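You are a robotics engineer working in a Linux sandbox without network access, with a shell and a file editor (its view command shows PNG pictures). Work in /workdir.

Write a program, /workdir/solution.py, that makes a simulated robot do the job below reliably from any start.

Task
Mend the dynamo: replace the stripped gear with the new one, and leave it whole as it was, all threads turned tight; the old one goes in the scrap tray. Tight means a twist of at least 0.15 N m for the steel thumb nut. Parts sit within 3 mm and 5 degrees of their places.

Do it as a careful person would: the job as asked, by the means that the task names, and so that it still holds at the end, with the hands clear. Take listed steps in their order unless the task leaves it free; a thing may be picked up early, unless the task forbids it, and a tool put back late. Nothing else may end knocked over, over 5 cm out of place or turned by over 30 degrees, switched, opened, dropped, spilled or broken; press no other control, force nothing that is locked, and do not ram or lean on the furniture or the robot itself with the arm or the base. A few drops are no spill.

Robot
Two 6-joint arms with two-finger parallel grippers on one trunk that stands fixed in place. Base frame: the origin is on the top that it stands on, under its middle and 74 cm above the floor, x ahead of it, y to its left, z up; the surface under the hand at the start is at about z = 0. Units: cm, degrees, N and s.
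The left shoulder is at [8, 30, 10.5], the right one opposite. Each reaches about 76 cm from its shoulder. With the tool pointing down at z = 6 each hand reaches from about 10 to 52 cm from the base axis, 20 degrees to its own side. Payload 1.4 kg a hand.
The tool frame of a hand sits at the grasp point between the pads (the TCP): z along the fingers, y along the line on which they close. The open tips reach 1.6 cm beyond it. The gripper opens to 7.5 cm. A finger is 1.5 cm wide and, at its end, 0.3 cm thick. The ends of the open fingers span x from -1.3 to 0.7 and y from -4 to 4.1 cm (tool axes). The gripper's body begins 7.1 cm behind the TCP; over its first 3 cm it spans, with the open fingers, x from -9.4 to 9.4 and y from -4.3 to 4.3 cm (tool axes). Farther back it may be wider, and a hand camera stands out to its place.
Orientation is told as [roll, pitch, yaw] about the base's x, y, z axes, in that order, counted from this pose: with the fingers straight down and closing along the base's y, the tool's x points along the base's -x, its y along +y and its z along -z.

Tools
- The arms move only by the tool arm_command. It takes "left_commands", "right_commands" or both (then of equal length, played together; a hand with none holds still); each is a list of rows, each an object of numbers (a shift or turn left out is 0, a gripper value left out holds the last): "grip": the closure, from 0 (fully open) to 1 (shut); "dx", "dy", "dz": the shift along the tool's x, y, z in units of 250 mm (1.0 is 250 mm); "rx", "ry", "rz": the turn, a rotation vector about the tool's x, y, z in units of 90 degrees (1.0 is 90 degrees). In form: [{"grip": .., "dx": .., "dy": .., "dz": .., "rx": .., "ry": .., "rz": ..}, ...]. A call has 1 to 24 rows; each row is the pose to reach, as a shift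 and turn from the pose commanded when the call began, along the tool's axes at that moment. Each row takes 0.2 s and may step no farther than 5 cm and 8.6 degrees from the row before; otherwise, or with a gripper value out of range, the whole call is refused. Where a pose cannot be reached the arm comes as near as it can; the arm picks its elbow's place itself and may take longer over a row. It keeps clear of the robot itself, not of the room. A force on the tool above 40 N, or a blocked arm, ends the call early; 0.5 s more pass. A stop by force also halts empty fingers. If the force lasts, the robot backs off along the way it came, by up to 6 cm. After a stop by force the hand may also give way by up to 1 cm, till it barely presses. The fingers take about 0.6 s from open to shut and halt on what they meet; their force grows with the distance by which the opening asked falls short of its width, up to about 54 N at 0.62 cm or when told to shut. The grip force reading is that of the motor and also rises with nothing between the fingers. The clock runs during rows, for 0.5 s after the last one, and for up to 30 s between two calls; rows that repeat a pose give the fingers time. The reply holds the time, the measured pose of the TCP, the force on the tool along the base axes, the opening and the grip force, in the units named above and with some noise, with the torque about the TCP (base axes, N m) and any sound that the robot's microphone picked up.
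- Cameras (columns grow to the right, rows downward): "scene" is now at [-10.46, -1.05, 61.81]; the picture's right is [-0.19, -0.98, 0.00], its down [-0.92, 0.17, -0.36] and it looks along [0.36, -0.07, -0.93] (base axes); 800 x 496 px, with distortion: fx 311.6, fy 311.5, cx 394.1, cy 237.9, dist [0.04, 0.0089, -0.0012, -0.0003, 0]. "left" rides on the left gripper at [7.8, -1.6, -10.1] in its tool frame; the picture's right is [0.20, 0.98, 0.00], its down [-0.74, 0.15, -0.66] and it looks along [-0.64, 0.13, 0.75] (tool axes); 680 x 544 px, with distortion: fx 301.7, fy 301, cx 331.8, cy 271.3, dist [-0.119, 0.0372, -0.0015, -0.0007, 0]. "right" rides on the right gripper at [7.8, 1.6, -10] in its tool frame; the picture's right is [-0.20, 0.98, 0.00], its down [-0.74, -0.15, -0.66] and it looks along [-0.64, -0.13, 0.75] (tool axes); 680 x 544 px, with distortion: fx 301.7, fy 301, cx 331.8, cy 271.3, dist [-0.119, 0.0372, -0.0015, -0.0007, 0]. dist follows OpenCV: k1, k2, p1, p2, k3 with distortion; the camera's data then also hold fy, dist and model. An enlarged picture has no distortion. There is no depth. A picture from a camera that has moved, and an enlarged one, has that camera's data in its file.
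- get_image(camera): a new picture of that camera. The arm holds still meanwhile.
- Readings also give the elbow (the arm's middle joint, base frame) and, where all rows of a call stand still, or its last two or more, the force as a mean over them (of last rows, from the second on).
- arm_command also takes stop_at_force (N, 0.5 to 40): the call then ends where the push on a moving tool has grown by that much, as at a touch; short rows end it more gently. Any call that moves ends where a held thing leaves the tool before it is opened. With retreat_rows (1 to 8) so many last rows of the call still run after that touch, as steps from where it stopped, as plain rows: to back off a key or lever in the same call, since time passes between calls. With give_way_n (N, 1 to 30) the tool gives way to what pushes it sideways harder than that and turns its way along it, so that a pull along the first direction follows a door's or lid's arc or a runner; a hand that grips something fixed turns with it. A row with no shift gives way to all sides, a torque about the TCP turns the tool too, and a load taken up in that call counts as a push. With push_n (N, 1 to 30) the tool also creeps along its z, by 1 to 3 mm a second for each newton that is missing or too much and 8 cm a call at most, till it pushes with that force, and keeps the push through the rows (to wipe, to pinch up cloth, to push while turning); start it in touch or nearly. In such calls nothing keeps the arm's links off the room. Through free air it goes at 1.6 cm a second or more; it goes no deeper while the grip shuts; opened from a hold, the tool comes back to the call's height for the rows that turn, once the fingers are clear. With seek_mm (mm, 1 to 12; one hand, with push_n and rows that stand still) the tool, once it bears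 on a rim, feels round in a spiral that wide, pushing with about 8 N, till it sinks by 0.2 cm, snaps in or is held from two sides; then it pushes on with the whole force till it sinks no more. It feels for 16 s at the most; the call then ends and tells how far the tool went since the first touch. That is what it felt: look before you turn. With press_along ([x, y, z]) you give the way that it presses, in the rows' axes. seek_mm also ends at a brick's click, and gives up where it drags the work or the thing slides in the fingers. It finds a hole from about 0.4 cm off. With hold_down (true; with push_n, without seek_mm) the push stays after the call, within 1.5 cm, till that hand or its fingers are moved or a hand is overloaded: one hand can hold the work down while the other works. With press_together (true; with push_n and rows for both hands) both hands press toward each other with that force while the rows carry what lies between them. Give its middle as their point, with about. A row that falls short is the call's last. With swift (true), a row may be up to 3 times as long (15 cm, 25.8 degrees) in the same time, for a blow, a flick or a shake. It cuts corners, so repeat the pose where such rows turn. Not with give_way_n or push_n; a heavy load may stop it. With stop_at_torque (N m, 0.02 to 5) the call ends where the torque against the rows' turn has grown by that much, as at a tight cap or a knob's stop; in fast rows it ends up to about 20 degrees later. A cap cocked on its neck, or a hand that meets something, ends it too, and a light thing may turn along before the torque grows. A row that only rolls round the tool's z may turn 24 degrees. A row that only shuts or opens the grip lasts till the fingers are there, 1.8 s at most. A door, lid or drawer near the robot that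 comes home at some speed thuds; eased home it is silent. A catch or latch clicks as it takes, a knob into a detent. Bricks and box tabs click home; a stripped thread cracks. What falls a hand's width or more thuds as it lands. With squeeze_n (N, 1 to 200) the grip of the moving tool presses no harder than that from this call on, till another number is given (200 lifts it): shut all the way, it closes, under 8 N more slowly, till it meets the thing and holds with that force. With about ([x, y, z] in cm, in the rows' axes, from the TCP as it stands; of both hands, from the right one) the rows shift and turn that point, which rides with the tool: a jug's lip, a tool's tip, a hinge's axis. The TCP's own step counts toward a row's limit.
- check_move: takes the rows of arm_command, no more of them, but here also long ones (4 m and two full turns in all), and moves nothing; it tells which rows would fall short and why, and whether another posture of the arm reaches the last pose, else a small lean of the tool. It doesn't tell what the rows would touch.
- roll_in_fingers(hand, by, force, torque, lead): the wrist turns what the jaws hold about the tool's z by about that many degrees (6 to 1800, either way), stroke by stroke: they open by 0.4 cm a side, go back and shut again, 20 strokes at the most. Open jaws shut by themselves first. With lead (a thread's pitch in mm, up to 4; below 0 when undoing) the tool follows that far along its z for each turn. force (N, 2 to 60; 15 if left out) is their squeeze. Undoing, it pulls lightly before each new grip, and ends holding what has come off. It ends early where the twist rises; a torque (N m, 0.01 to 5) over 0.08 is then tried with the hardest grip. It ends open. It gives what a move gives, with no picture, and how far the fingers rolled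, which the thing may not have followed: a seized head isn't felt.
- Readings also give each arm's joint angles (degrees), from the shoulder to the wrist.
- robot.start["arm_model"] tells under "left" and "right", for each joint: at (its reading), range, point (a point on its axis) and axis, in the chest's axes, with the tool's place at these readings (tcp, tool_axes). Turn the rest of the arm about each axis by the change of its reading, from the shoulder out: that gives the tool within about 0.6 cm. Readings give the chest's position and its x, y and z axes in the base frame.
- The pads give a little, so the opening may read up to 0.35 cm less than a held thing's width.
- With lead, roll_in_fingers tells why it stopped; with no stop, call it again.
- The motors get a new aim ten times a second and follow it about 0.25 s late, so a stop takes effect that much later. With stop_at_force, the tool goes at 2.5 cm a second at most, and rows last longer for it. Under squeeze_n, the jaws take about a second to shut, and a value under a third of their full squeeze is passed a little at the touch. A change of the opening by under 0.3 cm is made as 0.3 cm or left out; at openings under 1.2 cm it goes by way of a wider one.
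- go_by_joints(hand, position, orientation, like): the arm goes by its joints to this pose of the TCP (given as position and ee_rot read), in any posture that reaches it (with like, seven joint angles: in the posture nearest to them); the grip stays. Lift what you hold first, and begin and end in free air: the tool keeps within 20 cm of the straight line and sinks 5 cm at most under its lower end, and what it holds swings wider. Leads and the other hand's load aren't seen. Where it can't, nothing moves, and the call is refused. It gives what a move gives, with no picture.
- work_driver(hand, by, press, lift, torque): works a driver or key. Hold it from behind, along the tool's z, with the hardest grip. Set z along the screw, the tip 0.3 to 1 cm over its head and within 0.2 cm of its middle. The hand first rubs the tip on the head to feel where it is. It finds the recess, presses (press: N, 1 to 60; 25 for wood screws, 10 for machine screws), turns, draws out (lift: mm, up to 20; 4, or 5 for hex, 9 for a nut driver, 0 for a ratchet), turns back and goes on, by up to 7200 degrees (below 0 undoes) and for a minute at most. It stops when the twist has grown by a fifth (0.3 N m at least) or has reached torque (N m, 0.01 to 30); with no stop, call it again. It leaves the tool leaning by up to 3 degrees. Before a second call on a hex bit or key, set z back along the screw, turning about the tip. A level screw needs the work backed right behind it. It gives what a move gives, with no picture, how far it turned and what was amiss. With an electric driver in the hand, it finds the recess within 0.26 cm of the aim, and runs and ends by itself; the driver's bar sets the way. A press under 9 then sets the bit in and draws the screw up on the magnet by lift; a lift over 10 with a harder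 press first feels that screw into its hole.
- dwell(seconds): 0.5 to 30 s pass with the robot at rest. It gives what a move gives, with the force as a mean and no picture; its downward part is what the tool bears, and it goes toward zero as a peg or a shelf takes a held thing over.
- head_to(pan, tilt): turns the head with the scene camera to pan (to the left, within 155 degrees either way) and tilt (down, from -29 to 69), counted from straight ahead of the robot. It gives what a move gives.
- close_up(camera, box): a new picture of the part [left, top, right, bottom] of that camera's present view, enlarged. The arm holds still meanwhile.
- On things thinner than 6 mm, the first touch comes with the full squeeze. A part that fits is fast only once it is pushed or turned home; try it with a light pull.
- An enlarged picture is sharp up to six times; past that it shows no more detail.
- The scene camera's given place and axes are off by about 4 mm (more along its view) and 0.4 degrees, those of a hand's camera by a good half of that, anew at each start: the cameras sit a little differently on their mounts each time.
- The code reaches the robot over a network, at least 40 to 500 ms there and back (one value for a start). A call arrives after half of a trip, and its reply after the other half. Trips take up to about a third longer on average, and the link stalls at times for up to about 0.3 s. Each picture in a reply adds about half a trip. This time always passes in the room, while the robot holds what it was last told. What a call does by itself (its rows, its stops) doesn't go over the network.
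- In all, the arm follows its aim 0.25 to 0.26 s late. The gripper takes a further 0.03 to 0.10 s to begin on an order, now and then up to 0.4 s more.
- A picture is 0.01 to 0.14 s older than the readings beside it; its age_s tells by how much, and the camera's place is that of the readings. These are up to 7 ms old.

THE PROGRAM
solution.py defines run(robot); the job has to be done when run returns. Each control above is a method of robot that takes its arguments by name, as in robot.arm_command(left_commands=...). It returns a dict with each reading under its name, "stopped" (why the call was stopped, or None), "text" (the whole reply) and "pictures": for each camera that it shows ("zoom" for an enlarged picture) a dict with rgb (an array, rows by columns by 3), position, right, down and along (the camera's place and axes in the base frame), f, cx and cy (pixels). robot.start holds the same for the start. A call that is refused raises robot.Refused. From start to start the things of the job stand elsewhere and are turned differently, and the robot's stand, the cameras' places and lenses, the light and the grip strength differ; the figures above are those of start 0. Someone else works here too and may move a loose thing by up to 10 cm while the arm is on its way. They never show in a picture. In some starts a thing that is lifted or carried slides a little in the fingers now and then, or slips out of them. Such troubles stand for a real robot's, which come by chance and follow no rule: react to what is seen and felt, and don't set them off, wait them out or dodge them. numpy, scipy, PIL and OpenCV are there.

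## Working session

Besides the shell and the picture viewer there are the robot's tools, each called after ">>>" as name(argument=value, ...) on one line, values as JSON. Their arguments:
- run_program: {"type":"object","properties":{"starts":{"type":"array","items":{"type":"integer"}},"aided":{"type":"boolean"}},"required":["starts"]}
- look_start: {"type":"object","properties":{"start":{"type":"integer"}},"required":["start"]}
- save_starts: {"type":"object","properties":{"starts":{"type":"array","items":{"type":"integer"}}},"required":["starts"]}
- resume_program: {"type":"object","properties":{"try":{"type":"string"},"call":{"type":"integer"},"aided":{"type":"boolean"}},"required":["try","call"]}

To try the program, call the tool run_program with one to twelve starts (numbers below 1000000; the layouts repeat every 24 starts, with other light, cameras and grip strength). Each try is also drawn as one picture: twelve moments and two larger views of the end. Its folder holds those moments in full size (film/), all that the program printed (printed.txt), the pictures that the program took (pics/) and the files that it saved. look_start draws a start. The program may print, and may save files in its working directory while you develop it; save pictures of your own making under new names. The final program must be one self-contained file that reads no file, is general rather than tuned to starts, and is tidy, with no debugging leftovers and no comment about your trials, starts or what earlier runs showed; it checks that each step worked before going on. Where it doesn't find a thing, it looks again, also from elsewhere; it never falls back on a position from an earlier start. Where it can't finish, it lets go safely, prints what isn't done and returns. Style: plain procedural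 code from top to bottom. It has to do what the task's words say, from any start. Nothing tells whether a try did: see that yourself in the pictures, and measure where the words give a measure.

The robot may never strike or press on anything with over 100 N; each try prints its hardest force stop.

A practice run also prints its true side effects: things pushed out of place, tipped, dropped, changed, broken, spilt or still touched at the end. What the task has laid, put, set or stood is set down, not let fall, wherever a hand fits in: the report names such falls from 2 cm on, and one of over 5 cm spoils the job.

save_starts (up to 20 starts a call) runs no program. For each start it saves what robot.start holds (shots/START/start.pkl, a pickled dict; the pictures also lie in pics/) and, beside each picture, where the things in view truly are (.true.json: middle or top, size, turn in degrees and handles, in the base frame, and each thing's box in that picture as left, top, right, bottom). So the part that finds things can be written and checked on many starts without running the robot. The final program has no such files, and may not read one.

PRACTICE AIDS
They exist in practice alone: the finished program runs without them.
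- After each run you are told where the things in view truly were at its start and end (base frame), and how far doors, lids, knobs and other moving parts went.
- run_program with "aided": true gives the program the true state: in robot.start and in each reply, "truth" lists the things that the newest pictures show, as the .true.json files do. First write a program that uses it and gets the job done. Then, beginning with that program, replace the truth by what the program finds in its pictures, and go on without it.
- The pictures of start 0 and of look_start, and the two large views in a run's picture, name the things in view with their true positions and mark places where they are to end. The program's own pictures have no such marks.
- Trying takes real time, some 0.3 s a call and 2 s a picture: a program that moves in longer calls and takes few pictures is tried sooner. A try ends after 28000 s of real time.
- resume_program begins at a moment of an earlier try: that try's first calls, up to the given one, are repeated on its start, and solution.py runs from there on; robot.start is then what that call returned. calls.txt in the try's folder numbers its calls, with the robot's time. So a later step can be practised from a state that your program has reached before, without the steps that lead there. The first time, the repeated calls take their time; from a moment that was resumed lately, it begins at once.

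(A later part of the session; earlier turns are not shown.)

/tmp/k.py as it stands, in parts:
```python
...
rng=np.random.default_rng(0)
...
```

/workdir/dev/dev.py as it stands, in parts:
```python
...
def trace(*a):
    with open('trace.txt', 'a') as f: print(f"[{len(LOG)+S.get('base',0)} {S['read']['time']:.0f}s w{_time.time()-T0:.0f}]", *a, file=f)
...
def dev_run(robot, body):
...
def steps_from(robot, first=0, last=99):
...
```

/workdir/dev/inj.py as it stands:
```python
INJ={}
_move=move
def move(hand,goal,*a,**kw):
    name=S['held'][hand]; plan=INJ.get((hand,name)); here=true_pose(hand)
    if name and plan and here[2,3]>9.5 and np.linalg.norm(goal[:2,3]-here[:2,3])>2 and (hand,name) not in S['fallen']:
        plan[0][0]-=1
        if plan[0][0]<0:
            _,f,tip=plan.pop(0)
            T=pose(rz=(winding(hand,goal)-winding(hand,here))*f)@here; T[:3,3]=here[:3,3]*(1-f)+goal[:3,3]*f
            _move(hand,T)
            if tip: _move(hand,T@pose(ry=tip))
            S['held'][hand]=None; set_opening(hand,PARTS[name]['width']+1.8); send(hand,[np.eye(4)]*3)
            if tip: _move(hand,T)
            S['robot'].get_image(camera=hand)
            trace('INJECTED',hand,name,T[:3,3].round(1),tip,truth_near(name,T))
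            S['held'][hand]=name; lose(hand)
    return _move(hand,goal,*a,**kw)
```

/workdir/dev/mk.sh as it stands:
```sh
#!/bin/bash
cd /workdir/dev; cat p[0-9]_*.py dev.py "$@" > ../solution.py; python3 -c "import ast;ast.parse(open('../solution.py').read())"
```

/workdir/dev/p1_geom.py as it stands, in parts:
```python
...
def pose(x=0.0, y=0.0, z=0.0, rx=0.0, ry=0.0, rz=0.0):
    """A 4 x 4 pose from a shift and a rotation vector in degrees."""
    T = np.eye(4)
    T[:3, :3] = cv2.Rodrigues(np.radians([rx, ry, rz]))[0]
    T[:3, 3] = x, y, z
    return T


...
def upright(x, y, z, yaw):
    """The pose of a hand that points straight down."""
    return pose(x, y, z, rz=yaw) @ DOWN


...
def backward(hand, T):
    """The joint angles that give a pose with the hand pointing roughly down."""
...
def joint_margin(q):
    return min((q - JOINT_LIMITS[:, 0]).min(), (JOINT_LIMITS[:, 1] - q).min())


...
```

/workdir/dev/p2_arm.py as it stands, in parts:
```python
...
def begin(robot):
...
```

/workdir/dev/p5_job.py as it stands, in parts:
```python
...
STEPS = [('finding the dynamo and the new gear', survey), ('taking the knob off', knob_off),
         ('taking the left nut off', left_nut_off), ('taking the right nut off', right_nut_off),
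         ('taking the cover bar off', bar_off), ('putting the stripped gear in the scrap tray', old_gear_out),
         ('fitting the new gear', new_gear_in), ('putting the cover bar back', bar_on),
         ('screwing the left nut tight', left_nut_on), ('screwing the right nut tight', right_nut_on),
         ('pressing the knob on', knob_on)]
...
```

```bash
cd /workdir/runs/031_start30; cut -c1-220 trace.txt | grep -v settle
```

```text
[11 16s w12] ===== 1 taking the knob off
[13 18s w14] bare 0 0.987 [17.5 45.2  0.   0.   0.   0. ]
[20 30s w23]   grip knob 4.43 38.3
[21 32s w26] ODD left [21.  13.4 10.9]  ['heard: pop'] w 4.43 F [-0.5, -0.4, -2.5]
[22 32s w27] raised 97 [-3.55 -0.01  0.01]
[30 41s w37] INJECTED left knob [22.5 20.7 11.9] 45 ([24.1, 19.5, 4.9], 0)
[42 57s w51] case left 51 surprise 1.5 [-0.02  0.06  0.06 -0.18 -0.15  0.03]
[43 57s w54] inspect knob 0.24 [24.01 19.49  5.9 ] 0 ([24.1, 19.5, 4.9], 0)
[48 65s w60] closely knob 0.61 [24.07 19.5   3.81  0.06 -0.25  0.46]
[50 70s w62]   lower -0.02 [0.4, 0.7, 1.0] True
[51 71s w65]   grip knob 4.39 38.2
[53 73s w68] in hand knob 1 0.72 [ 0.01  0.07 -0.27 -0.07 -1.06  0.67]
[59 82s w76]   lower 0.81 [-1.0, -1.5, 0.8] False
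[60 83s w77]   lower 0.83 [1.4, 2.8, 1.7] False
[62 86s w79] ===== 2 taking the left nut off
[71 99s w91]   grip nut 2.4 56.7
[72 104s w101] turned 6.52 at [-10.04   0.03   8.44] [  0.8  -0.4 172.2] F [1.4, 0.1, -0.9] T [-0.06, -0.01, -0.08] w 2.41 57.3  
[77 112s w109]   grip nut 2.44 20.8
[78 118s w118] turned 6.59 at [-10.12   0.1    8.5 ] [  0.6  -0.3 171.6] F [2.2, -0.4, -0.2] T [0.04, -0.1, -0.08] w 2.45 21.4  
[83 126s w126]   grip nut 2.45 20.7
[84 132s w136] turned 6.66 at [-10.19   0.12   8.49] [  0.8  -0.6 170.9] F [2.0, -1.8, -0.3] T [0.08, -0.05, -0.07] w 2.45 20.6  
[88 139s w142]   grip nut 2.44 22.7
[89 145s w151] turned 6.73 at [-10.24   0.12   8.68] [  1.2  -0.9 171.2] F [2.1, 1.3, 5.2] T [0.08, 0.16, -0.04] w 2.44 22.6  
[95 154s w160]   grip nut 2.44 21.7
[96 159s w168] turned 6.80 at [-10.08   0.11   8.71] [  0.4  -0.8 171.3] F [2.8, 0.4, 2.9] T [0.08, 0.0, -0.05] w 2.45 21.8  
[101 168s w175]   grip nut 2.44 21.3
[102 173s w182] turned 6.87 at [-10.14   0.13   8.76] [  0.4  -0.6 170.6] F [2.0, -0.6, 6.9] T [0.16, 0.14, -0.1] w 2.44 21.3  
[108 182s w190]   grip nut 2.46 20.7
[109 188s w197] turned 6.93 at [-10.19   0.15   8.84] [  0.7  -0.7 171. ] F [2.3, -0.9, 1.8] T [0.07, -0.07, -0.05] w 2.46 21.5  
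[113 195s w205]   grip nut 2.43 21.7
[114 201s w213] turned 7.00 at [-10.21   0.13   8.92] [  1.2  -1.  171.1] F [3.7, 0.4, -0.2] T [0.11, 0.21, -0.09] w 2.44 22.5  
[119 210s w221]   grip nut 2.44 21.4
[120 215s w232] turned 7.07 at [-10.14   0.14   9.03] [  0.4  -0.5 170.7] F [3.1, 0.1, 1.4] T [0.06, -0.04, -0.02] w 2.44 21.0  
[123 217s w239] raised 73 [-10.02   0.02  -0.02]
[123 217s w239] pulled 0.6 gap 0.50 [-0.5, 1.0, -2.3]
[125 218s w242] raised 73 [-10.02   0.    -0.01]
[125 218s w242] pulled 1.2 gap 1.11 [-0.9, 0.6, -1.2]
[132 224s w249] INJECTED left nut [21.5 19.8 10.3] 0 ([19.8, 19.8, 9.2], 1)
[137 231s w255] on axis nut 0.07 [ 0.    0.    0.84 -0.01  0.01 -0.  ]
[140 233s w259] on axis nut 0.05 [-0.01  0.    0.09  0.03 -0.05  0.01]
[143 236s w262] on axis nut 0.07 [ 0.01  0.01 -0.16 -0.02  0.03 -0.01]
[154 249s w278] inspect nut 0.06 [19.61 21.81  4.85] 81 ([28.5, 20.3, 0.7], 0)
[165 267s w297] inspect nut 0.39 [28.49 20.67  1.02] 0 ([28.5, 20.3, 0.7], 0)
[170 276s w303] closely nut 0.89 [28.54 20.66  0.11  0.19 -0.11  0.  ]
[172 281s w306]   lower 0.99 [2.3, -0.5, 0.6] False
[173 283s w308]   lower 0.31 [-1.2, -0.2, 4.8] True
[174 285s w310]   grip nut 2.43 22.0
[176 287s w312] in hand nut 1 0.99 [-0.04  0.06 -0.04  0.16  0.61 22.4 ]
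[182 296s w322]   lower 0.58 [1.7, -1.1, 1.5] False
[183 297s w324]   lower 0.58 [-1.4, 1.9, -0.6] False
[187 302s w327] ALL DONE
```

```bash
cd /workdir/dev; cat > r2.py <<'E'
def body(robot):
    begin(robot); rng=np.random.default_rng(int(robot.start['pictures']['scene']['rgb'].sum()))
    keys={1:('left','knob'),2:('left','nut'),3:('right','nut'),4:('left','bar'),5:('right','old gear'),6:('left','new gear'),7:('left','bar'),8:('left','nut'),9:('right','nut'),10:('left','knob')}
    chosen=rng.choice(list(keys),3,replace=False)
    def wrapped(i,step):
        def f():
            INJ.clear()
            if i in chosen:
                name=keys[i][1]; n={'bar':3,'nut':1}.get(name,2)
                tip=0 if rng.random()<0.4 else rng.choice([-1,1])*(rng.integers(5,15) if name=='bar' else rng.integers(25,50))
                INJ[keys[i]]=[[rng.integers(0,n),rng.uniform(0.1,0.9),tip]]
            step()
        return f
    STEPS[:]=[(t,wrapped(i,s)) for i,(t,s) in enumerate(STEPS)]
    trace('chosen',sorted(chosen)); steps_from(robot)
def run(robot): dev_run(robot,body)
E
sed -i "s/np.linalg.norm(goal\[:2,3\]-here\[:2,3\])>2 and/np.linalg.norm(goal[:2,3]-here[:2,3])>1.5 and/" inj.py; ./mk.sh inj.py r2.py
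```

```text
(no output)
```

>>> run_program(starts=[29,35,36,37,38,39,40,41], aided=true)

```text
start 29: the program ran to its end; ended at 1293 s after 774 calls; force stops 0; side effects: none; picture: runs/032_start29/film.png
truly, at the start (base frame, cm): dynamo case middle [18.4, 9.3, 3.6], turned -77.0 degrees; large gear middle [17.7, 12.7, 5.7], turned -77.0 degrees; new gear middle [21.0, 31.0, 1.3], turned 90.0 degrees; cover bar middle [18.4, 9.3, 6.2], turned -77.0 degrees; steel thumb nut middle [16.2, 19.1, 7.2], turned -77.0 degrees; steel thumb nut middle [20.7, -0.4, 7.2], turned -77.0 degrees; hand knob middle [17.7, 12.7, 7.8], turned -77.0 degrees; stripped gear middle [18.9, 7.9, 4.9], turned -68.0 degrees; scrap tray inside top [16.9, -11.8, 0.4], turned -3.0 degrees; spares tray middle [21.0, 31.0, 0.6], turned -90.0 degrees; dynamo leaflet middle [40.1, -1.9, 13.3], turned -89.0 degrees; tape measure middle [65.0, -43.0, 3.3], turned -70.0 degrees; scrap tray middle [16.9, -11.8, 1.2], turned -3.0 degrees; offcut bin middle [62.0, -58.0, 6.3], turned -90.0 degrees; orange t-shirt middle [28.9, 64.7, 3.1], its own corners (two of the hem, then the upper outer ends) [[32.1, 65.8, 0.9], [29.5, 66.5, 0.1], [23.1, 73.3, 0.1], [31.6, 54.7, 0.2]], the middle of its top edge [24.5, 63.0, 0.2], 21% lying open; magnifying glass middle [63.0, 66.0, 0.9], turned -65.0 degrees
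truly, at the end (base frame, cm): dynamo case middle [19.7, 8.8, 3.6], turned -83.0 degrees; large gear middle [19.2, 12.3, 5.7], turned -84.0 degrees; new gear middle [19.9, 7.3, 4.9], turned -145.0 degrees; cover bar middle [19.7, 8.9, 6.2], turned -83.0 degrees; steel thumb nut middle [18.4, 18.7, 7.2], turned -24.0 degrees; steel thumb nut middle [20.9, -1.1, 7.2], turned -159.0 degrees; hand knob middle [19.2, 12.3, 7.8], turned 127.0 degrees; stripped gear middle [16.9, -12.0, 1.3], turned -130.0 degrees; scrap tray inside top [16.9, -11.8, 0.4], turned -3.0 degrees; spares tray middle [21.0, 31.0, 0.6], turned -90.0 degrees; scrap tray middle [16.9, -11.8, 1.2], turned -3.0 degrees; dynamo leaflet middle [40.2, -2.0, 13.3], turned -89.0 degrees; orange t-shirt middle [28.9, 64.7, 3.1], its own corners (two of the hem, then the upper outer ends) [[32.1, 65.8, 0.9], [29.5, 66.5, 0.1], [23.1, 73.3, 0.1], [31.6, 54.7, 0.2]], the middle of its top edge [24.5, 63.0, 0.2], 21% lying open
the knob has slipped out of the left hand
the new gear has slipped out of the left hand
the nut has slipped out of the right hand
ALL DONE

start 35: the program ran to its end; ended at 613 s after 373 calls; force stops 0; side effects: none; picture: runs/032_start35/film.png
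truly, at the start (base frame, cm): dynamo case middle [15.2, 6.7, 3.6], turned -93.0 degrees; large gear middle [15.4, 10.2, 5.7], turned -93.0 degrees; new gear middle [21.0, 31.0, 1.3], turned 90.0 degrees; cover bar middle [15.2, 6.7, 6.2], turned -93.0 degrees; steel thumb nut middle [15.7, 16.7, 7.2], turned -93.0 degrees; steel thumb nut middle [14.8, -3.3, 7.2], turned -93.0 degrees; hand knob middle [15.4, 10.2, 7.8], turned -93.0 degrees; stripped gear middle [15.3, 5.2, 4.9], turned -84.0 degrees; scrap tray inside top [21.0, -17.5, 0.4], turned -90.0 degrees; spares tray middle [21.0, 31.0, 0.6], turned -90.0 degrees; dynamo leaflet middle [38.5, 7.7, 13.3], turned -92.0 degrees; scrap tray middle [21.0, -17.5, 1.2], turned -90.0 degrees; tape measure middle [65.0, -43.0, 3.3], turned -70.0 degrees; offcut bin middle [62.0, -58.0, 6.3], turned -90.0 degrees; orange t-shirt middle [28.9, 64.7, 3.1], its own corners (two of the hem, then the upper outer ends) [[32.1, 65.8, 0.9], [29.5, 66.5, 0.1], [23.1, 73.3, 0.1], [31.6, 54.7, 0.2]], the middle of its top edge [24.5, 63.0, 0.2], 21% lying open
truly, at the end (base frame, cm): dynamo case middle [15.2, 6.8, 3.6], turned -92.0 degrees; large gear middle [15.3, 10.3, 5.7], turned -93.0 degrees; small gear middle [15.0, 2.2, 4.9], turned -92.0 degrees; new gear middle [20.4, 23.6, 1.5], turned 1.0 degrees; cover bar middle [28.1, 43.6, 0.3], turned 16.0 degrees; steel thumb nut middle [18.7, 15.7, 4.5], turned -79.0 degrees; steel thumb nut middle [17.9, -2.4, 4.5], turned -37.0 degrees; hand knob middle [16.4, 45.3, 1.1], turned -2.0 degrees; stripped gear middle [20.5, -17.9, 1.3], turned -150.0 degrees; scrap tray inside top [21.0, -17.5, 0.4], turned -90.0 degrees; spares tray middle [21.0, 31.0, 0.6], turned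 -90.0 degrees; scrap tray middle [21.0, -17.5, 1.2], turned -90.0 degrees; dynamo leaflet middle [38.7, 7.7, 13.3], turned -92.0 degrees; orange t-shirt middle [28.9, 64.7, 3.1], its own corners (two of the hem, then the upper outer ends) [[32.1, 65.8, 0.9], [29.5, 66.5, 0.1], [23.1, 73.3, 0.1], [31.6, 54.7, 0.2]], the middle of its top edge [24.5, 63.0, 0.2], 21% lying open
the bar has slipped out of the left hand
the new gear has slipped out of the left hand
FAILED 6 fitting the new gear the new gear could not be taken up

start 36: the program ran to its end; ended at 1164 s after 797 calls; force stops 0; side effects: none; picture: runs/032_start36/film.png
truly, at the start (base frame, cm): dynamo case middle [19.4, 9.1, 3.6], turned -79.0 degrees; large gear middle [18.7, 12.5, 5.7], turned -79.0 degrees; new gear middle [21.0, 31.0, 1.3], turned 90.0 degrees; cover bar middle [19.4, 9.1, 6.2], turned -79.0 degrees; steel thumb nut middle [17.4, 18.9, 7.2], turned -79.0 degrees; steel thumb nut middle [21.4, -0.7, 7.2], turned -79.0 degrees; hand knob middle [18.7, 12.5, 7.8], turned -79.0 degrees; stripped gear middle [19.8, 7.6, 4.9], turned -70.0 degrees; scrap tray inside top [21.0, -20.3, 0.4], turned -79.0 degrees; spares tray middle [21.0, 31.0, 0.6], turned -90.0 degrees; scrap tray middle [21.0, -20.3, 1.2], turned -79.0 degrees; dynamo leaflet middle [39.9, 7.3, 13.3], turned -90.0 degrees; tape measure middle [65.0, -43.0, 3.3], turned -70.0 degrees; orange t-shirt middle [28.9, 64.7, 3.1], its own corners (two of the hem, then the upper outer ends) [[32.1, 65.8, 0.9], [29.5, 66.5, 0.1], [23.1, 73.3, 0.1], [31.6, 54.7, 0.2]], the middle of its top edge [24.5, 63.0, 0.2], 21% lying open; offcut bin middle [62.0, -58.0, 6.3], turned -90.0 degrees
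truly, at the end (base frame, cm): dynamo case middle [19.2, 9.2, 3.6], turned -78.0 degrees; large gear middle [18.5, 12.6, 5.7], turned -78.0 degrees; new gear middle [19.5, 7.7, 4.9], turned -123.0 degrees; cover bar middle [19.2, 9.1, 6.2], turned -78.0 degrees; steel thumb nut middle [17.1, 18.9, 7.2], turned -21.0 degrees; steel thumb nut middle [21.3, -0.6, 7.2], turned 81.0 degrees; hand knob middle [23.6, 43.3, 1.1], turned 74.0 degrees; stripped gear middle [20.6, -20.7, 1.3], turned 157.0 degrees; scrap tray inside top [21.0, -20.3, 0.4], turned -79.0 degrees; scrap tray middle [21.0, -20.3, 1.2], turned -79.0 degrees; spares tray middle [20.9, 31.0, 0.6], turned -89.0 degrees; orange t-shirt middle [28.9, 64.7, 3.1], its own corners (two of the hem, then the upper outer ends) [[32.1, 65.8, 0.9], [29.5, 66.5, 0.1], [23.1, 73.3, 0.1], [31.6, 54.7, 0.2]], the middle of its top edge [24.5, 63.0, 0.2], 21% lying open; dynamo leaflet middle [41.8, 7.1, 13.3], turned -94.0 degrees
the new gear has slipped out of the left hand
the bar has slipped out of the left hand
the knob has slipped out of the left hand
FAILED 10 pressing the knob on the knob could not be turned upright

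start 37: the program ran to its end; ended at 738 s after 458 calls; force stops 0; side effects: none; picture: runs/032_start37/film.png
truly, at the start (base frame, cm): dynamo case middle [21.1, 6.0, 3.6], turned -82.0 degrees; large gear middle [20.7, 9.5, 5.7], turned -82.0 degrees; new gear middle [21.0, 31.0, 1.3], turned 90.0 degrees; cover bar middle [21.1, 6.0, 6.2], turned -82.0 degrees; steel thumb nut middle [19.7, 15.9, 7.2], turned -82.0 degrees; steel thumb nut middle [22.5, -3.9, 7.2], turned -82.0 degrees; hand knob middle [20.7, 9.5, 7.8], turned -82.0 degrees; stripped gear middle [21.5, 4.5, 4.9], turned -73.0 degrees; scrap tray inside top [21.6, -16.1, 0.4], turned -72.0 degrees; spares tray middle [21.0, 31.0, 0.6], turned -90.0 degrees; dynamo leaflet middle [40.0, 7.0, 13.3], turned -90.0 degrees; scrap tray middle [21.6, -16.1, 1.2], turned -72.0 degrees; tape measure middle [65.0, -43.0, 3.3], turned -70.0 degrees; orange t-shirt middle [28.9, 64.7, 3.1], its own corners (two of the hem, then the upper outer ends) [[32.1, 65.8, 0.9], [29.5, 66.5, 0.1], [23.1, 73.3, 0.1], [31.6, 54.7, 0.2]], the middle of its top edge [24.5, 63.0, 0.2], 21% lying open; offcut bin middle [62.0, -58.0, 6.3], turned -90.0 degrees
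truly, at the end (base frame, cm): dynamo case middle [21.1, 6.1, 3.6], turned -82.0 degrees; large gear middle [20.6, 9.6, 5.7], turned -82.0 degrees; small gear middle [21.7, 1.6, 4.9], turned -84.0 degrees; new gear middle [27.6, 40.6, 1.2], turned 123.0 degrees; cover bar middle [28.0, 43.5, 0.3], turned 16.0 degrees; steel thumb nut middle [22.9, 15.5, 4.5], turned -93.0 degrees; steel thumb nut middle [25.4, -2.3, 4.5], turned -44.0 degrees; hand knob middle [17.7, 45.1, 1.1], turned 0.0 degrees; stripped gear middle [21.3, -16.6, 1.3], turned -166.0 degrees; scrap tray inside top [21.6, -16.1, 0.4], turned -72.0 degrees; spares tray middle [21.0, 31.0, 0.6], turned -90.0 degrees; scrap tray middle [21.6, -16.1, 1.2], turned -72.0 degrees; orange t-shirt middle [28.9, 64.7, 3.1], its own corners (two of the hem, then the upper outer ends) [[32.1, 65.8, 0.9], [29.5, 66.5, 0.1], [23.1, 73.3, 0.1], [31.6, 54.7, 0.2]], the middle of its top edge [24.5, 63.0, 0.2], 21% lying open; dynamo leaflet middle [45.2, 7.5, 13.3], turned -82.0 degrees; magnifying glass middle [63.0, 66.0, 0.9], turned -65.0 degrees
the old gear has slipped out of the right hand
the new gear has slipped out of the left hand
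FAILED 6 fitting the new gear there is no room on the table to lay a part down

start 38: the program ran to its end; ended at 725 s after 580 calls; force stops 0; side effects: none; picture: runs/032_start38/film.png
truly, at the start (base frame, cm): dynamo case middle [22.9, 10.3, 3.6], turned -90.0 degrees; large gear middle [22.9, 13.8, 5.7], turned -90.0 degrees; new gear middle [21.0, 31.0, 1.3], turned 90.0 degrees; cover bar middle [22.9, 10.3, 6.2], turned -90.0 degrees; steel thumb nut middle [22.9, 20.3, 7.2], turned -90.0 degrees; steel thumb nut middle [23.0, 0.3, 7.2], turned -90.0 degrees; hand knob middle [22.9, 13.8, 7.8], turned -90.0 degrees; stripped gear middle [23.1, 8.8, 4.9], turned -81.0 degrees; scrap tray inside top [20.2, -11.8, 0.4], turned -166.0 degrees; spares tray middle [21.0, 31.0, 0.6], turned -90.0 degrees; dynamo leaflet middle [40.6, 7.0, 13.3], turned -89.0 degrees; scrap tray middle [20.2, -11.8, 1.2], turned -166.0 degrees; tape measure middle [65.0, -43.0, 3.3], turned -70.0 degrees; orange t-shirt middle [28.9, 64.7, 3.1], its own corners (two of the hem, then the upper outer ends) [[32.1, 65.8, 0.9], [29.5, 66.5, 0.1], [23.1, 73.3, 0.1], [31.6, 54.7, 0.2]], the middle of its top edge [24.5, 63.0, 0.2], 21% lying open; offcut bin middle [62.0, -58.0, 6.3], turned -90.0 degrees
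truly, at the end (base frame, cm): dynamo case middle [23.0, 10.2, 3.6], turned -90.0 degrees; large gear middle [23.0, 13.7, 5.8], turned -83.0 degrees; small gear middle [23.0, 5.6, 4.9], turned -63.0 degrees; new gear middle [23.0, 8.7, 4.9], turned -41.0 degrees; cover bar middle [21.5, 10.5, 5.9], turned -114.0 degrees; steel thumb nut middle [26.1, 19.4, 4.5], turned -102.0 degrees; steel thumb nut middle [26.1, 1.2, 4.5], turned -87.0 degrees; stripped gear middle [19.8, -12.6, 1.3], turned -138.0 degrees; scrap tray inside top [20.2, -11.8, 0.4], turned -166.0 degrees; dynamo leaflet middle [40.6, 6.1, 13.3], turned -89.0 degrees; scrap tray middle [20.2, -11.8, 1.2], turned -166.0 degrees; spares tray middle [21.0, 31.0, 0.6], turned -90.0 degrees
the bar has slipped out of the left hand
the new gear has slipped out of the left hand
FAILED 7 putting the cover bar back the bar does not go on

start 39: the program ran to its end; ended at 1090 s after 742 calls; force stops 0; side effects: none; picture: runs/032_start39/film.png
truly, at the start (base frame, cm): dynamo case middle [14.6, 8.0, 3.6], turned -93.0 degrees; large gear middle [14.8, 11.5, 5.7], turned -93.0 degrees; new gear middle [21.0, 36.0, 1.3], turned 90.0 degrees; cover bar middle [14.6, 8.0, 6.2], turned -93.0 degrees; steel thumb nut middle [15.2, 17.9, 7.2], turned -93.0 degrees; steel thumb nut middle [14.1, -2.0, 7.2], turned -93.0 degrees; hand knob middle [14.8, 11.5, 7.8], turned -93.0 degrees; stripped gear middle [14.7, 6.4, 4.9], turned -84.0 degrees; scrap tray inside top [21.0, -12.5, 0.4], turned -90.0 degrees; spares tray middle [21.0, 36.0, 0.6], turned -90.0 degrees; dynamo leaflet middle [40.1, 7.4, 13.3], turned -95.0 degrees; tape measure middle [65.0, -38.0, 3.3], turned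 -70.0 degrees; scrap tray middle [21.0, -12.5, 1.2], turned -90.0 degrees; offcut bin middle [62.0, -53.0, 6.3], turned -90.0 degrees; orange t-shirt middle [28.9, 69.7, 3.1], its own corners (two of the hem, then the upper outer ends) [[32.1, 70.8, 0.9], [29.5, 71.5, 0.1], [23.1, 78.3, 0.1], [31.6, 59.7, 0.2]], the middle of its top edge [24.5, 68.0, 0.2], 21% lying open
truly, at the end (base frame, cm): dynamo case middle [15.0, 8.6, 3.6], turned -98.0 degrees; large gear middle [15.5, 12.1, 5.7], turned -98.0 degrees; new gear middle [14.8, 7.1, 4.9], turned -72.0 degrees; cover bar middle [15.0, 8.5, 6.2], turned -98.0 degrees; steel thumb nut middle [16.4, 18.5, 7.2], turned -16.0 degrees; steel thumb nut middle [13.5, -1.3, 7.2], turned 118.0 degrees; hand knob middle [15.5, 12.1, 7.8], turned -98.0 degrees; stripped gear middle [20.8, -13.1, 1.3], turned -143.0 degrees; scrap tray inside top [21.0, -12.5, 0.4], turned -90.0 degrees; spares tray middle [21.0, 36.0, 0.6], turned -90.0 degrees; scrap tray middle [21.0, -12.5, 1.2], turned -90.0 degrees; dynamo leaflet middle [40.1, 7.4, 13.3], turned -95.0 degrees; orange t-shirt middle [28.9, 69.7, 3.1], its own corners (two of the hem, then the upper outer ends) [[32.1, 70.8, 0.9], [29.5, 71.5, 0.1], [23.1, 78.3, 0.1], [31.6, 59.7, 0.2]], the middle of its top edge [24.5, 68.0, 0.2], 21% lying open
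the bar has slipped out of the left hand
the bar has slipped out of the left hand
ALL DONE

start 40: the program ran to its end; ended at 535 s after 300 calls; force stops 0; side effects: none; picture: runs/032_start40/film.png
truly, at the start (base frame, cm): dynamo case middle [19.1, 6.8, 3.6], turned -76.0 degrees; large gear middle [18.2, 10.2, 5.7], turned -76.0 degrees; new gear middle [21.0, 31.0, 1.3], turned 90.0 degrees; cover bar middle [19.1, 6.8, 6.2], turned -76.0 degrees; steel thumb nut middle [16.6, 16.5, 7.2], turned -76.0 degrees; steel thumb nut middle [21.5, -2.9, 7.2], turned -76.0 degrees; hand knob middle [18.2, 10.2, 7.8], turned -76.0 degrees; stripped gear middle [19.6, 5.4, 4.9], turned -67.0 degrees; scrap tray inside top [22.3, -15.1, 0.4], turned -93.0 degrees; spares tray middle [21.0, 31.0, 0.6], turned -90.0 degrees; dynamo leaflet middle [40.2, 6.4, 13.3], turned -89.0 degrees; scrap tray middle [22.3, -15.1, 1.2], turned -93.0 degrees; tape measure middle [65.0, -43.0, 3.3], turned -70.0 degrees; orange t-shirt middle [28.9, 64.7, 3.1], its own corners (two of the hem, then the upper outer ends) [[32.1, 65.8, 0.9], [29.5, 66.5, 0.1], [23.1, 73.3, 0.1], [31.6, 54.7, 0.2]], the middle of its top edge [24.5, 63.0, 0.2], 21% lying open; offcut bin middle [62.0, -58.0, 6.3], turned -90.0 degrees
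truly, at the end (base frame, cm): dynamo case middle [19.1, 7.2, 3.6], turned -76.0 degrees; large gear middle [18.3, 10.6, 5.7], turned -76.0 degrees; new gear middle [21.0, 31.0, 1.3], turned 90.0 degrees; cover bar middle [19.1, 7.2, 6.2], turned -76.0 degrees; steel thumb nut middle [30.3, 43.6, 0.7], turned 76.0 degrees; steel thumb nut middle [21.4, -2.5, 7.2], turned -76.0 degrees; hand knob middle [16.8, 45.4, 1.1], turned 0.0 degrees; stripped gear middle [19.6, 5.7, 4.9], turned -67.0 degrees; scrap tray inside top [22.3, -15.1, 0.4], turned -93.0 degrees; spares tray middle [21.0, 31.0, 0.6], turned -90.0 degrees; orange t-shirt middle [28.9, 64.7, 3.1], its own corners (two of the hem, then the upper outer ends) [[32.1, 65.8, 0.9], [29.5, 66.5, 0.1], [23.1, 73.3, 0.1], [31.6, 54.7, 0.2]], the middle of its top edge [24.5, 63.0, 0.2], 21% lying open; scrap tray middle [22.3, -15.1, 1.2], turned -93.0 degrees; tape measure middle [65.0, -43.0, 3.3], turned -70.0 degrees; dynamo leaflet middle [42.6, 6.5, 13.3], turned -93.0 degrees; offcut bin middle [62.0, -58.0, 6.3], turned -90.0 degrees; magnifying glass middle [63.0, 66.0, 0.9], turned -65.0 degrees
the nut has slipped out of the left hand
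FAILED 2 taking the left nut off the nut could not be turned upright

start 41: the program ran to its end; ended at 648 s after 369 calls; force stops 0; side effects: none; picture: runs/032_start41/film.png
truly, at the start (base frame, cm): dynamo case middle [19.2, 7.2, 3.6], turned -84.0 degrees; large gear middle [18.9, 10.7, 5.7], turned -84.0 degrees; new gear middle [21.0, 31.0, 1.3], turned 90.0 degrees; cover bar middle [19.2, 7.2, 6.2], turned -84.0 degrees; steel thumb nut middle [18.2, 17.2, 7.2], turned -84.0 degrees; steel thumb nut middle [20.2, -2.7, 7.2], turned -84.0 degrees; hand knob middle [18.9, 10.7, 7.8], turned -84.0 degrees; stripped gear middle [19.5, 5.7, 4.9], turned -75.0 degrees; scrap tray inside top [22.7, -18.0, 0.4], turned -93.0 degrees; spares tray middle [21.0, 31.0, 0.6], turned -90.0 degrees; scrap tray middle [22.7, -18.0, 1.2], turned -93.0 degrees; dynamo leaflet middle [39.8, -1.9, 13.3], turned -90.0 degrees; tape measure middle [65.0, -43.0, 3.3], turned -70.0 degrees; offcut bin middle [62.0, -58.0, 6.3], turned -90.0 degrees; orange t-shirt middle [28.9, 64.7, 3.1], its own corners (two of the hem, then the upper outer ends) [[32.1, 65.8, 0.9], [29.5, 66.5, 0.1], [23.1, 73.3, 0.1], [31.6, 54.7, 0.2]], the middle of its top edge [24.5, 63.0, 0.2], 21% lying open; magnifying glass middle [63.0, 66.0, 0.9], turned -65.0 degrees
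truly, at the end (base frame, cm): dynamo case middle [19.0, 7.6, 3.6], turned -83.0 degrees; large gear middle [18.5, 11.1, 5.7], turned -83.0 degrees; new gear middle [21.0, 31.0, 1.3], turned 90.0 degrees; cover bar middle [19.0, 7.6, 6.2], turned -83.0 degrees; steel thumb nut middle [20.8, 17.0, 4.5], turned -86.0 degrees; steel thumb nut middle [26.5, -43.2, 0.7], turned 51.0 degrees; hand knob middle [17.6, 45.5, 1.1], turned 0.0 degrees; stripped gear middle [19.3, 6.1, 4.9], turned -74.0 degrees; scrap tray inside top [22.7, -18.0, 0.4], turned -93.0 degrees; spares tray middle [21.0, 31.0, 0.6], turned -90.0 degrees; scrap tray middle [22.7, -18.0, 1.2], turned -93.0 degrees; orange t-shirt middle [28.9, 64.7, 3.1], its own corners (two of the hem, then the upper outer ends) [[32.1, 65.8, 0.9], [29.5, 66.5, 0.1], [23.1, 73.3, 0.1], [31.6, 54.7, 0.2]], the middle of its top edge [24.5, 63.0, 0.2], 21% lying open; dynamo leaflet middle [39.8, -1.9, 13.3], turned -90.0 degrees; tape measure middle [65.0, -43.0, 3.3], turned -70.0 degrees; offcut bin middle [62.0, -58.0, 6.3], turned -90.0 degrees
the nut has slipped out of the right hand
FAILED 3 taking the right nut off the nut could not be turned upright
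```

```bash
cd /workdir/runs; for s in 40 41 36; do echo "== $s"; sed -n '/INJECTED.*\(nut\|knob\)/,$p' 032_start$s/trace.txt | grep -v 'settle\|^  File\|^    \|case ' | cut -c1-170 | head -60; done
```

```text
== 40
[105 202s w263] INJECTED left nut [19.5 16.6 10.3] 0 ([16.3, 16.7, 9.3], 1)
[118 219s w283] inspect nut 0.02 [16.29 16.94  4.95] 0 ([28.4, 19.5, 0.7], 180)
[129 240s w303] inspect nut 0.46 [28.53 19.6   0.7 ] 180 ([28.4, 19.5, 0.7], 180)
[134 249s w310]   closer [-0.72  0.56  0.  ] [ 28.5  19.6   1.9   0.    0.  -24.8]
[136 253s w313]   lower 1.39 [3.8, -3.4, 3.2] False
[137 257s w316]   missed
[147 272s w334] inspect nut 0.49 [27.41 21.76  0.53] 180 ([27.3, 21.6, 0.7], 180)
[152 282s w342]   closer [ 0.08 -0.08  0.  ] [ 27.4  21.8   1.7   0.    0.  -21.1]
[154 286s w345]   lower 0.14 [-2.4, 0.8, 5.3] True
[155 289s w348]   took 2.44 [ -0.    0.2   1.2   0.   -0.2 -21. ]
[159 296s w358] bare 26 0.965 [ 30.5  43.8   0.    0.    0.  -15. ]
[159 296s w358]   set at 180 [ 30.4  43.6   1.7   0.   -0.  -15. ]
[162 305s w369]   lower 0.53 [0.5, 0.0, 2.0] False
[163 307s w372]   lower 0.52 [2.8, 1.7, 1.2] False
[175 323s w393] inspect nut 0.4 [30.42 43.67  0.6 ] 180 ([30.3, 43.3, 0.7], 180)
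[181 334s w401]   closer [ 0.08 -0.08  0.  ] [ 30.4  43.7   1.8   0.    0.  -45. ]
[183 339s w404]   lower 0.11 [-1.1, -0.1, 0.4] True
[184 341s w406]   took 2.44 [  0.   -0.1   1.3   0.1   0.1 -44.9]
[185 343s w408]   set at 180 [ 30.5  43.9   1.7  -0.    0.  -15. ]
[189 350s w417]   lower 0.63 [-0.7, -0.1, 1.2] False
[190 352s w418]   lower 0.63 [-0.1, 0.3, 1.1] False
[202 368s w436] inspect nut 0.41 [30.26 43.91  0.47] 180 ([30.2, 43.6, 0.7], 180)
[208 379s w444]   closer [0.08 0.   0.  ] [ 30.3  43.9   1.7   0.    0.  -45. ]
[210 384s w447]   lower -0.03 [0.5, 0.0, 1.0] True
[211 386s w449]   took 2.44 [ -0.1  -0.2   1.2   0.1  -0.1 -45. ]
[212 388s w450]   set at 180 [ 30.5  43.9   1.6  -0.   -0.  -15. ]
[216 396s w457]   lower 0.49 [-2.1, -1.5, 0.3] False
[228 412s w476] inspect nut 0.39 [30.58 44.12  0.41] 180 ([30.5, 43.8, 0.7], 180)
[234 423s w486]   closer [ 0.08 -0.08  0.  ] [ 30.6  44.1   1.6   0.    0.  -45. ]
[236 428s w489]   lower -0.09 [-1.0, 1.7, 2.4] True
[237 430s w491]   took 2.44 [ -0.1   0.1   1.1  -0.2  -0.2 -45. ]
[238 432s w492]   set at 180 [ 30.4  43.7   1.5  -0.   -0.  -15. ]
[242 440s w500]   lower 0.49 [0.2, 0.5, 1.6] False
[254 456s w518] inspect nut 0.4 [30.34 43.67  0.35] 180 ([30.3, 43.4, 0.7], 180)
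[260 467s w528]   closer [0.08 0.   0.  ] [ 30.3  43.7   1.5   0.    0.  -45. ]
[262 472s w531]   lower 0.02 [0.9, 0.0, 0.3] True
[263 474s w533]   took 2.44 [  0.2   0.    1.2  -0.2   0.1 -45.2]
[264 476s w535]   set at 180 [ 30.7  43.7   1.7  -0.   -0.  -15. ]
[268 484s w543]   lower 0.38 [0.2, 1.2, 0.8] False
[280 500s w560] inspect nut 0.41 [30.5  43.75  0.35] 180 ([30.4, 43.4, 0.7], 180)
[286 511s w568]   closer [0.24 0.   0.  ] [ 30.5  43.8   1.5   0.    0.  -45. ]
[288 516s w571]   lower -0.02 [1.7, 1.3, 0.3] True
[289 518s w573]   took 2.44 [  0.1  -0.1   1.2  -0.1  -0.4 -44.9]
[290 519s w575]   set at 180 [ 30.6  43.8   1.6   0.   -0.  -15. ]
[294 528s w586]   lower 0.39 [-2.1, -0.9, 0.1] False
[296 530s w588] Traceback (most recent call last):
<run_path>.Trouble: the nut could not be turned upright

[296 530s w588] FAILED 2 taking the left nut off the nut could not be turned upright
== 41
[178 351s w482] INJECTED right nut [22.8 -1.2 10.3] 0 ([24.9, -0.6, 4.5], 180)
[191 367s w502] inspect nut 0.39 [24.78 -0.86  4.35] 179 ([24.9, -0.6, 4.5], 180)
[196 377s w509]   closer [0.08 0.08 0.  ] [24.8 -0.9  5.5  0.   0.   6.5]
[198 382s w512]   lower -0.03 [0.4, -0.3, 1.5] True
[199 384s w516]   took 2.44 [  0.    0.    1.1  -1.3   0.  161. ]
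[203 391s w526] bare 26 0.988 [ 26.  -43.8   0.    0.    0.   15. ]
[203 391s w526]   set at 179 [ 26.  -43.8   1.5   0.    0.   15. ]
[206 400s w536]   lower 0.66 [-1.8, 1.2, 1.1] False
[207 402s w538]   lower 0.65 [-1.8, 0.5, 1.0] False
[219 416s w555] inspect nut 0.43 [ 25.6  -43.51   0.28] 180 ([26.1, -43.2, 0.7], 180)
[225 425s w562]   closer [ 0.24 -0.16  0.  ] [ 25.6 -43.5   1.5   0.    0.  -15. ]
[227 430s w564]   lower 0.08 [3.2, -1.0, 7.2] True
[228 432s w566]   took 2.44 [  0.    0.2   1.3  -0.5   0.  -15.2]
[229 434s w568]   set at 180 [ 26.1 -43.9   1.8   0.    0.   15. ]
[233 441s w575]   lower 0.34 [1.1, -1.3, 0.7] False
[245 456s w594] inspect nut 0.42 [ 25.74 -43.83   0.15] 180 ([26.3, -43.6, 0.7], 180)
[251 465s w600]   closer [ 0.08 -0.16  0.  ] [ 25.7 -43.8   1.3   0.    0.  -15. ]
[253 470s w602]   lower 0.02 [-1.8, 1.0, 3.5] True
[254 472s w604]   took 2.44 [ -0.    0.    1.2   0.   -0.3 -14.8]
[255 473s w606]   set at 180 [ 26.  -43.8   1.7  -0.   -0.   15. ]
[259 481s w613]   lower 0.18 [0.2, 0.1, 1.6] False
[271 496s w629] inspect nut 0.41 [ 26.08 -43.99  -0.15] 180 ([26.6, -43.6, 0.7], 180)
[277 505s w638]   closer [ 0.24 -0.16  0.  ] [ 26.1 -44.    1.    0.    0.  -15. ]
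[279 510s w642]   lower 0.26 [0.6, -0.6, 2.3] False
[280 512s w644]   took 2.44 [  0.1   0.    1.5  -0.1   0.  -14.7]
[281 514s w646]   set at 180 [ 26.1 -43.8   1.9  -0.    0.   15. ]
[285 522s w655]   lower 0.04 [0.4, -0.4, 1.4] True
[297 536s w673] inspect nut 0.42 [ 25.76 -43.89  -0.03] 180 ([26.3, -43.5, 0.7], 180)
[303 545s w680]   closer [ 0.16 -0.08  0.  ] [ 25.8 -43.9   1.2   0.    0.  -15. ]
[305 550s w683]   lower 0.05 [1.2, -0.4, 6.4] True
[306 552s w685]   took 2.44 [ -0.1  -0.1   1.3  -0.   -0.1 -15.1]
[307 553s w686]   set at 180 [ 25.9 -43.7   1.7  -0.    0.   15. ]
[311 561s w695]   lower 0.09 [0.1, 0.3, 1.5] False
[323 576s w712] inspect nut 0.42 [ 25.76 -43.78  -0.15] 180 ([26.3, -43.4, 0.7], 180)
[329 585s w720]   closer [ 0.24 -0.16  0.  ] [ 25.8 -43.8   1.    0.    0.  -15. ]
[331 590s w723]   lower 0.17 [-1.3, -1.4, 7.8] True
[332 592s w725]   took 2.44 [  0.1  -0.2   1.4   0.2  -0.2 -14.9]
[333 593s w727]   set at 180 [ 26.  -43.6   1.8   0.    0.   15. ]
[337 601s w735]   lower -0.06 [-0.8, 0.0, 1.3] True
[349 616s w754] inspect nut 0.42 [ 25.89 -43.67  -0.15] 180 ([26.4, -43.3, 0.7], 180)
[355 625s w760]   closer [ 0.08 -0.08  0.  ] [ 25.9 -43.7   1.    0.    0.  -15. ]
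[357 630s w762]   lower 0.17 [2.9, -2.1, 6.6] True
[358 632s w764]   took 2.45 [ -0.1  -0.    1.3   0.3  -0.  -15.3]
[359 633s w765]   set at 180 [ 25.9 -43.7   1.8   0.    0.   15. ]
[363 641s w773]   lower 0.05 [-0.2, 0.4, 0.9] True
[365 643s w775] Traceback (most recent call last):
<run_path>.Trouble: the nut could not be turned upright

[365 643s w775] FAILED 3 taking the right nut off the nut could not be turned upright
== 36
[593 898s w1219] INJECTED left knob [23.2 31.8 11.6] 36 ([21.2, 31.4, 1.5], 180)
[606 911s w1239] inspect knob 0.37 [21.43 31.55  1.75] 180 ([21.2, 31.4, 1.5], 180)
[612 920s w1246]   closer [-0.2  0.1  0. ] [ 21.4  31.6   2.8   0.    0.  -30. ]
[614 924s w1249]   lower 0.04 [-0.2, 0.0, 2.3] True
[615 926s w1251]   took 4.44 [ -0.   -0.1   1.1   0.    0.3 -29.8]
[619 932s w1260] bare 26 0.982 [ 23.8  43.5   0.    0.    0.  -15. ]
[619 932s w1260]   set at 180 [ 23.7  43.6   1.7   0.   -0.  -15. ]
[622 940s w1270]   lower 1.31 [1.2, 0.1, 1.8] False
[623 941s w1272]   lower 1.32 [0.5, 0.6, 0.6] False
[635 954s w1291] inspect knob 0.37 [23.79 43.45  1.43] 180 ([23.6, 43.3, 1.1], 180)
[642 962s w1300]   closer [-0.2  -0.05  0.  ] [23.8 43.5  2.5  0.   0.  15. ]
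[644 966s w1304]   lower -0.09 [-0.1, 0.3, 1.1] True
[645 968s w1306]   took 4.38 [-0.  -0.   1.  -0.  -0.3 15. ]
[646 970s w1308]   set at 180 [ 23.7  43.5   1.6  -0.    0.  -15. ]
[650 976s w1316]   lower 1.34 [0.4, 0.4, 1.7] False
[651 977s w1318]   lower 1.33 [0.2, 0.4, 2.6] False
[663 990s w1337] inspect knob 0.36 [24.  43.3  1.5] 180 ([23.7, 43.2, 1.1], 180)
[670 998s w1346]   closer [-0.35 -0.2   0.  ] [24.  43.3  2.6  0.   0.  15. ]
[672 1002s w1349]   lower 0.01 [1.8, 2.4, 1.0] True
[673 1004s w1351]   took 4.41 [ 0.   0.1  1.1 -0.1  0.1 15. ]
[674 1005s w1353]   set at 180 [ 23.8  43.4   1.6   0.    0.  -15. ]
[678 1011s w1361]   lower 1.46 [-0.8, -0.7, 2.0] False
[679 1012s w1362]   lower 1.47 [-3.0, -0.2, 0.4] False
[691 1025s w1383] inspect knob 0.38 [24.15 43.3   1.45] 180 ([23.9, 43.1, 1.1], 180)
[698 1034s w1392]   closer [-0.2  -0.05  0.  ] [24.2 43.3  2.6  0.   0.  15. ]
[700 1038s w1396]   lower 0.02 [-0.1, -0.7, 1.3] True
[701 1040s w1398]   took 4.44 [ 0.1 -0.   1.1 -0.1  0.2 14.9]
[702 1041s w1399]   set at 180 [ 23.8  43.5   1.6  -0.   -0.  -15. ]
[706 1047s w1408]   lower 1.38 [0.2, -0.2, 1.6] False
[707 1048s w1409]   lower 1.38 [-0.5, -0.1, 1.5] False
[719 1062s w1430] inspect knob 0.37 [24.   43.39  1.38] 180 None
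[726 1071s w1438]   closer [-0.2  0.1  0. ] [24.  43.4  2.5  0.   0.  15. ]
[728 1075s w1441]   lower 0.03 [-1.0, -1.2, 1.1] True
[729 1076s w1443]   took 4.38 [-0.  -0.1  1.1  0.1  0.1 14.9]
[730 1078s w1445]   set at 180 [ 23.8  43.6   1.7   0.   -0.  -15. ]
[734 1084s w1453]   lower 1.33 [-0.8, 0.2, 1.5] False
[735 1085s w1454]   lower 1.33 [1.0, -0.2, 2.1] False
[747 1099s w1474] inspect knob 0.37 [23.85 43.45  1.5 ] 180 None
[754 1107s w1483]   closer [-0.2  -0.05  0.  ] [23.9 43.5  2.6  0.   0.  15. ]
[756 1111s w1486]   lower -0.05 [1.9, 2.7, 0.2] True
[757 1113s w1489]   took 4.41 [ 0.   0.1  1.1  0.2 -0.1 14.8]
[758 1114s w1490]   set at 180 [ 23.8  43.4   1.6   0.   -0.  -15. ]
[762 1120s w1498]   lower 1.44 [0.1, 0.2, 1.7] False
[763 1121s w1499]   lower 1.43 [0.1, 0.6, 1.5] False
[775 1135s w1520] inspect knob 0.37 [23.91 43.3   1.38] 180 ([23.6, 43.1, 1.1], 180)
[782 1144s w1529]   closer [-0.2  -0.05  0.  ] [23.9 43.3  2.5  0.   0.  15. ]
[784 1148s w1533]   lower -0.03 [-0.1, -0.2, 1.3] True
[785 1150s w1535]   took 4.44 [ 0.1 -0.1  1.   0.1 -0.  14.9]
[786 1151s w1537]   set at 180 [ 23.9  43.5   1.6  -0.    0.  -15. ]
[790 1157s w1544]   lower 1.33 [0.1, 0.6, 0.9] False
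[791 1158s w1546]   lower 1.33 [1.9, 0.8, 2.2] False
[793 1160s w1548] Traceback (most recent call last):
<run_path>.Trouble: the knob could not be turned upright

[793 1160s w1548] FAILED 10 pressing the knob on the knob could not be turned upright
```

```bash
cd /workdir/dev; cat o.py | head -30; cat > t38.py <<'E'
exec(open('p1_geom.py').read())
np.set_printoptions(precision=0,suppress=True,linewidth=200)
for r in (19,22,25,28,31):
  for roll in (-30,-45,-60,-75,-90,-105):
    out=[]
    for tilt in (41,-41):
        b=30; T=pose(6,30,0,rz=b)@pose(r,0,0.9,rz=roll)@pose(ry=tilt)@upright(0,0,1.1,0)
        m=[]
        for dz in (0,3.5,9.3):
            q=backward('left',pose(z=dz)@T); m.append(round(joint_margin(q)))
        out.append((backward('left',T),m))
    print(r,roll,*out[0],*out[1])
E
python3 t38.py; grep -h -A2 check_move /workdir/runs/032_start41/calls.txt | sed -n 1,6p | cut -c1-200
```

```text
import glob as _g
for _f in sorted(_g.glob('/workdir/dev/p[0-9]_*.py')): exec(open(_f).read())
import pickle, json, glob, copy
from PIL import Image, ImageDraw
np.set_printoptions(linewidth=200, suppress=True, precision=3)
def trace(*a): print(*a)
def load(d):
    """dict name -> pic with S snapshot, hand"""
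    d='/workdir/runs/'+d
    L = pickle.load(open(d + '/log.pkl', 'rb')); out = {}; last=None
    files = {c: sorted(glob.glob(f'{d}/pics/*_{c}.png'),key=lambda f:int(f.split('/')[-1].split('_')[0])) for c in ('left', 'right', 'scene', 'zoom')}
    n={c:sum(c in e['pics'] for _,_,e in L) for c in files}
    for c in files: files[c]=files[c][len(files[c])-n[c]:] if n[c]<=len(files[c]) else [None]*(n[c]-len(files[c]))+files[c]
    base=next((e['S'].get('base',0) for _,_,e in L if e.get('S')),0)
    for i, (k, a, e) in enumerate(L):
        for c, p in e['pics'].items():
            f = files[c].pop(0)
            if f is None or e['S'] is None: continue
            p = dict(p); p['file']=f; p['name'] = f.split('/')[-1][:-4]; p['hand'] = a.get('camera', c); p['S']=e['S']; p['call']=i+base; p['truth']=e.get('truth')
            out[p['name']]=p
    return out
def use(p):
    S.clear(); S.update(copy.deepcopy(p['S']))
    q=prepared(dict(p, rgb=np.array(Image.open(p['file']).convert('RGB'))))
    if p['hand'] in SIDE and 'zoom' not in p['name']: q['hidden']=gripper_mask(p['hand'],q)
    return q
def overlay(pic, sets, z=1):
    m = Image.fromarray(pic['rgb']).resize((pic['rgb'].shape[1] * z, pic['rgb'].shape[0] * z), Image.BICUBIC); d = ImageDraw.Draw(m)
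    for px, col in sets:
        for x, y in (np.asarray(px).reshape(-1, 2) + 0.5) * z - 0.5: d.rectangle([x - 0.6, y - 0.6, x + 0.6, y + 0.6], fill=col)
19 -30 [-17.  35. 105.  80. 101. -13.] [8, 2, -10] [-49. -41. 161.  31.  60. -41.] [14, 22, 34]
19 -45 [-10.  32. 110.  76. 106. -20.] [12, 5, -7] [-54. -30. 155.  38.  52. -63.] [20, 27, 26]
19 -60 [ -4.  29. 116.  72. 111. -27.] [16, 9, -3] [-56. -19. 149.  47.  49. -84.] [26, 31, 17]
19 -75 [  2.  23. 123.  66. 116. -35.] [22, 14, 1] [ -55.  -10.  142.   57.   50. -104.] [14, 14, 8]
19 -90 [  8.  17. 131.  59. 121. -44.] [29, 20, 6] [ -53.   -1.  135.   65.   53. -120.] [-2, -2, -2]
19 -105 [ 14.  10. 141.  52. 125. -54.] [34, 26, 11] [ -51.    5.  130.   72.   58. -134.] [-16, -16, -16]
22 -30 [-18.  41.  96.  83. 102. -14.] [5, -2, -13] [-46. -32. 157.  23.  62. -38.] [18, 25, 37]
22 -45 [-12.  37. 101.  79. 107. -21.] [9, 2, -9] [-50. -23. 152.  31.  54. -58.] [23, 30, 33]
22 -60 [ -6.  33. 108.  74. 113. -29.] [14, 7, -5] [-52. -13. 145.  42.  50. -79.] [30, 36, 22]
22 -75 [ -1.  27. 116.  67. 118. -38.] [21, 13, 1] [-52.  -4. 137.  53.  49. -99.] [19, 19, 12]
22 -90 [  4.  21. 126.  59. 123. -48.] [29, 21, 7] [ -51.    4.  130.   63.   52. -116.] [2, 2, 2]
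22 -105 [  9.  13. 136.  50. 127. -60.] [38, 29, 14] [ -48.   10.  123.   72.   57. -131.] [-13, -13, -13]
25 -30 [-19.  46.  85.  88. 102. -14.] [0, -6, -17] [-43. -23. 153.  17.  63. -35.] [22, 28, 40]
25 -45 [-13.  43.  92.  83. 108. -22.] [5, -2, -13] [-47. -15. 147.  26.  55. -55.] [28, 34, 38]
25 -60 [ -8.  38. 100.  77. 114. -31.] [11, 5, -7] [-49.  -7. 140.  38.  50. -75.] [35, 41, 27]
25 -75 [ -3.  32. 109.  69. 119. -40.] [19, 12, 0] [-49.   1. 132.  51.  49. -96.] [22, 22, 15]
25 -90 [  1.  25. 120.  60. 124. -52.] [28, 21, 8] [ -48.    9.  124.   62.   51. -114.] [4, 4, 4]
25 -105 [  4.  16. 131.  49. 128. -65.] [39, 31, 17] [ -46.   16.  116.   72.   56. -129.] [-11, -11, -11]
28 -30 [-20.  53.  73.  93. 103. -15.] [-5, -11, -22] [-41. -14. 148.  13.  64. -33.] [27, 32, 44]
28 -45 [-15.  48.  81.  88. 109. -23.] [0, -6, -17] [-45.  -8. 142.  22.  55. -52.] [33, 38, 41]
28 -60 [-10.  43.  90.  80. 115. -32.] [8, 1, -10] [-47.  -1. 134.  35.  50. -73.] [41, 44, 30]
28 -75 [ -6.  36. 101.  71. 120. -43.] [17, 10, -2] [-47.   7. 126.  49.  49. -93.] [25, 25, 17]
28 -90 [ -2.  29. 113.  61. 125. -55.] [27, 20, 8] [ -46.   15.  117.   62.   51. -111.] [7, 7, 5]
28 -105 [  1.  20. 126.  48. 129. -69.] [40, 32, 19] [ -45.   21.  109.   73.   55. -127.] [-9, -9, -9]
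31 -30 [-20.  60.  59. 100. 103. -16.] [-12, -18, -31] [-40.  -7. 143.  11.  65. -32.] [32, 38, 48]
31 -45 [-16.  55.  69.  93. 110. -24.] [-5, -11, -23] [-43.  -2. 137.  21.  56. -50.] [38, 44, 44]
31 -60 [-11.  48.  80.  85. 116. -34.] [3, -3, -14] [-45.   5. 128.  34.  51. -70.] [47, 45, 32]
31 -75 [ -7.  41.  93.  74. 121. -45.] [14, 7, -4] [-45.  12. 119.  49.  49. -91.] [27, 27, 18]
31 -90 [ -4.  33. 106.  62. 126. -57.] [26, 19, 7] [ -45.   20.  110.   63.   51. -109.] [9, 9, 5]
31 -105 [ -2.  24. 119.  48. 130. -73.] [40, 32, 20] [ -44.   27.  101.   75.   55. -126.] [-8, -8, -8]
23 34.6 s check_move
24 36.3 s arm_command
25 37.8 s arm_command
--
98 184.1 s check_move
99 186.8 s arm_command
```

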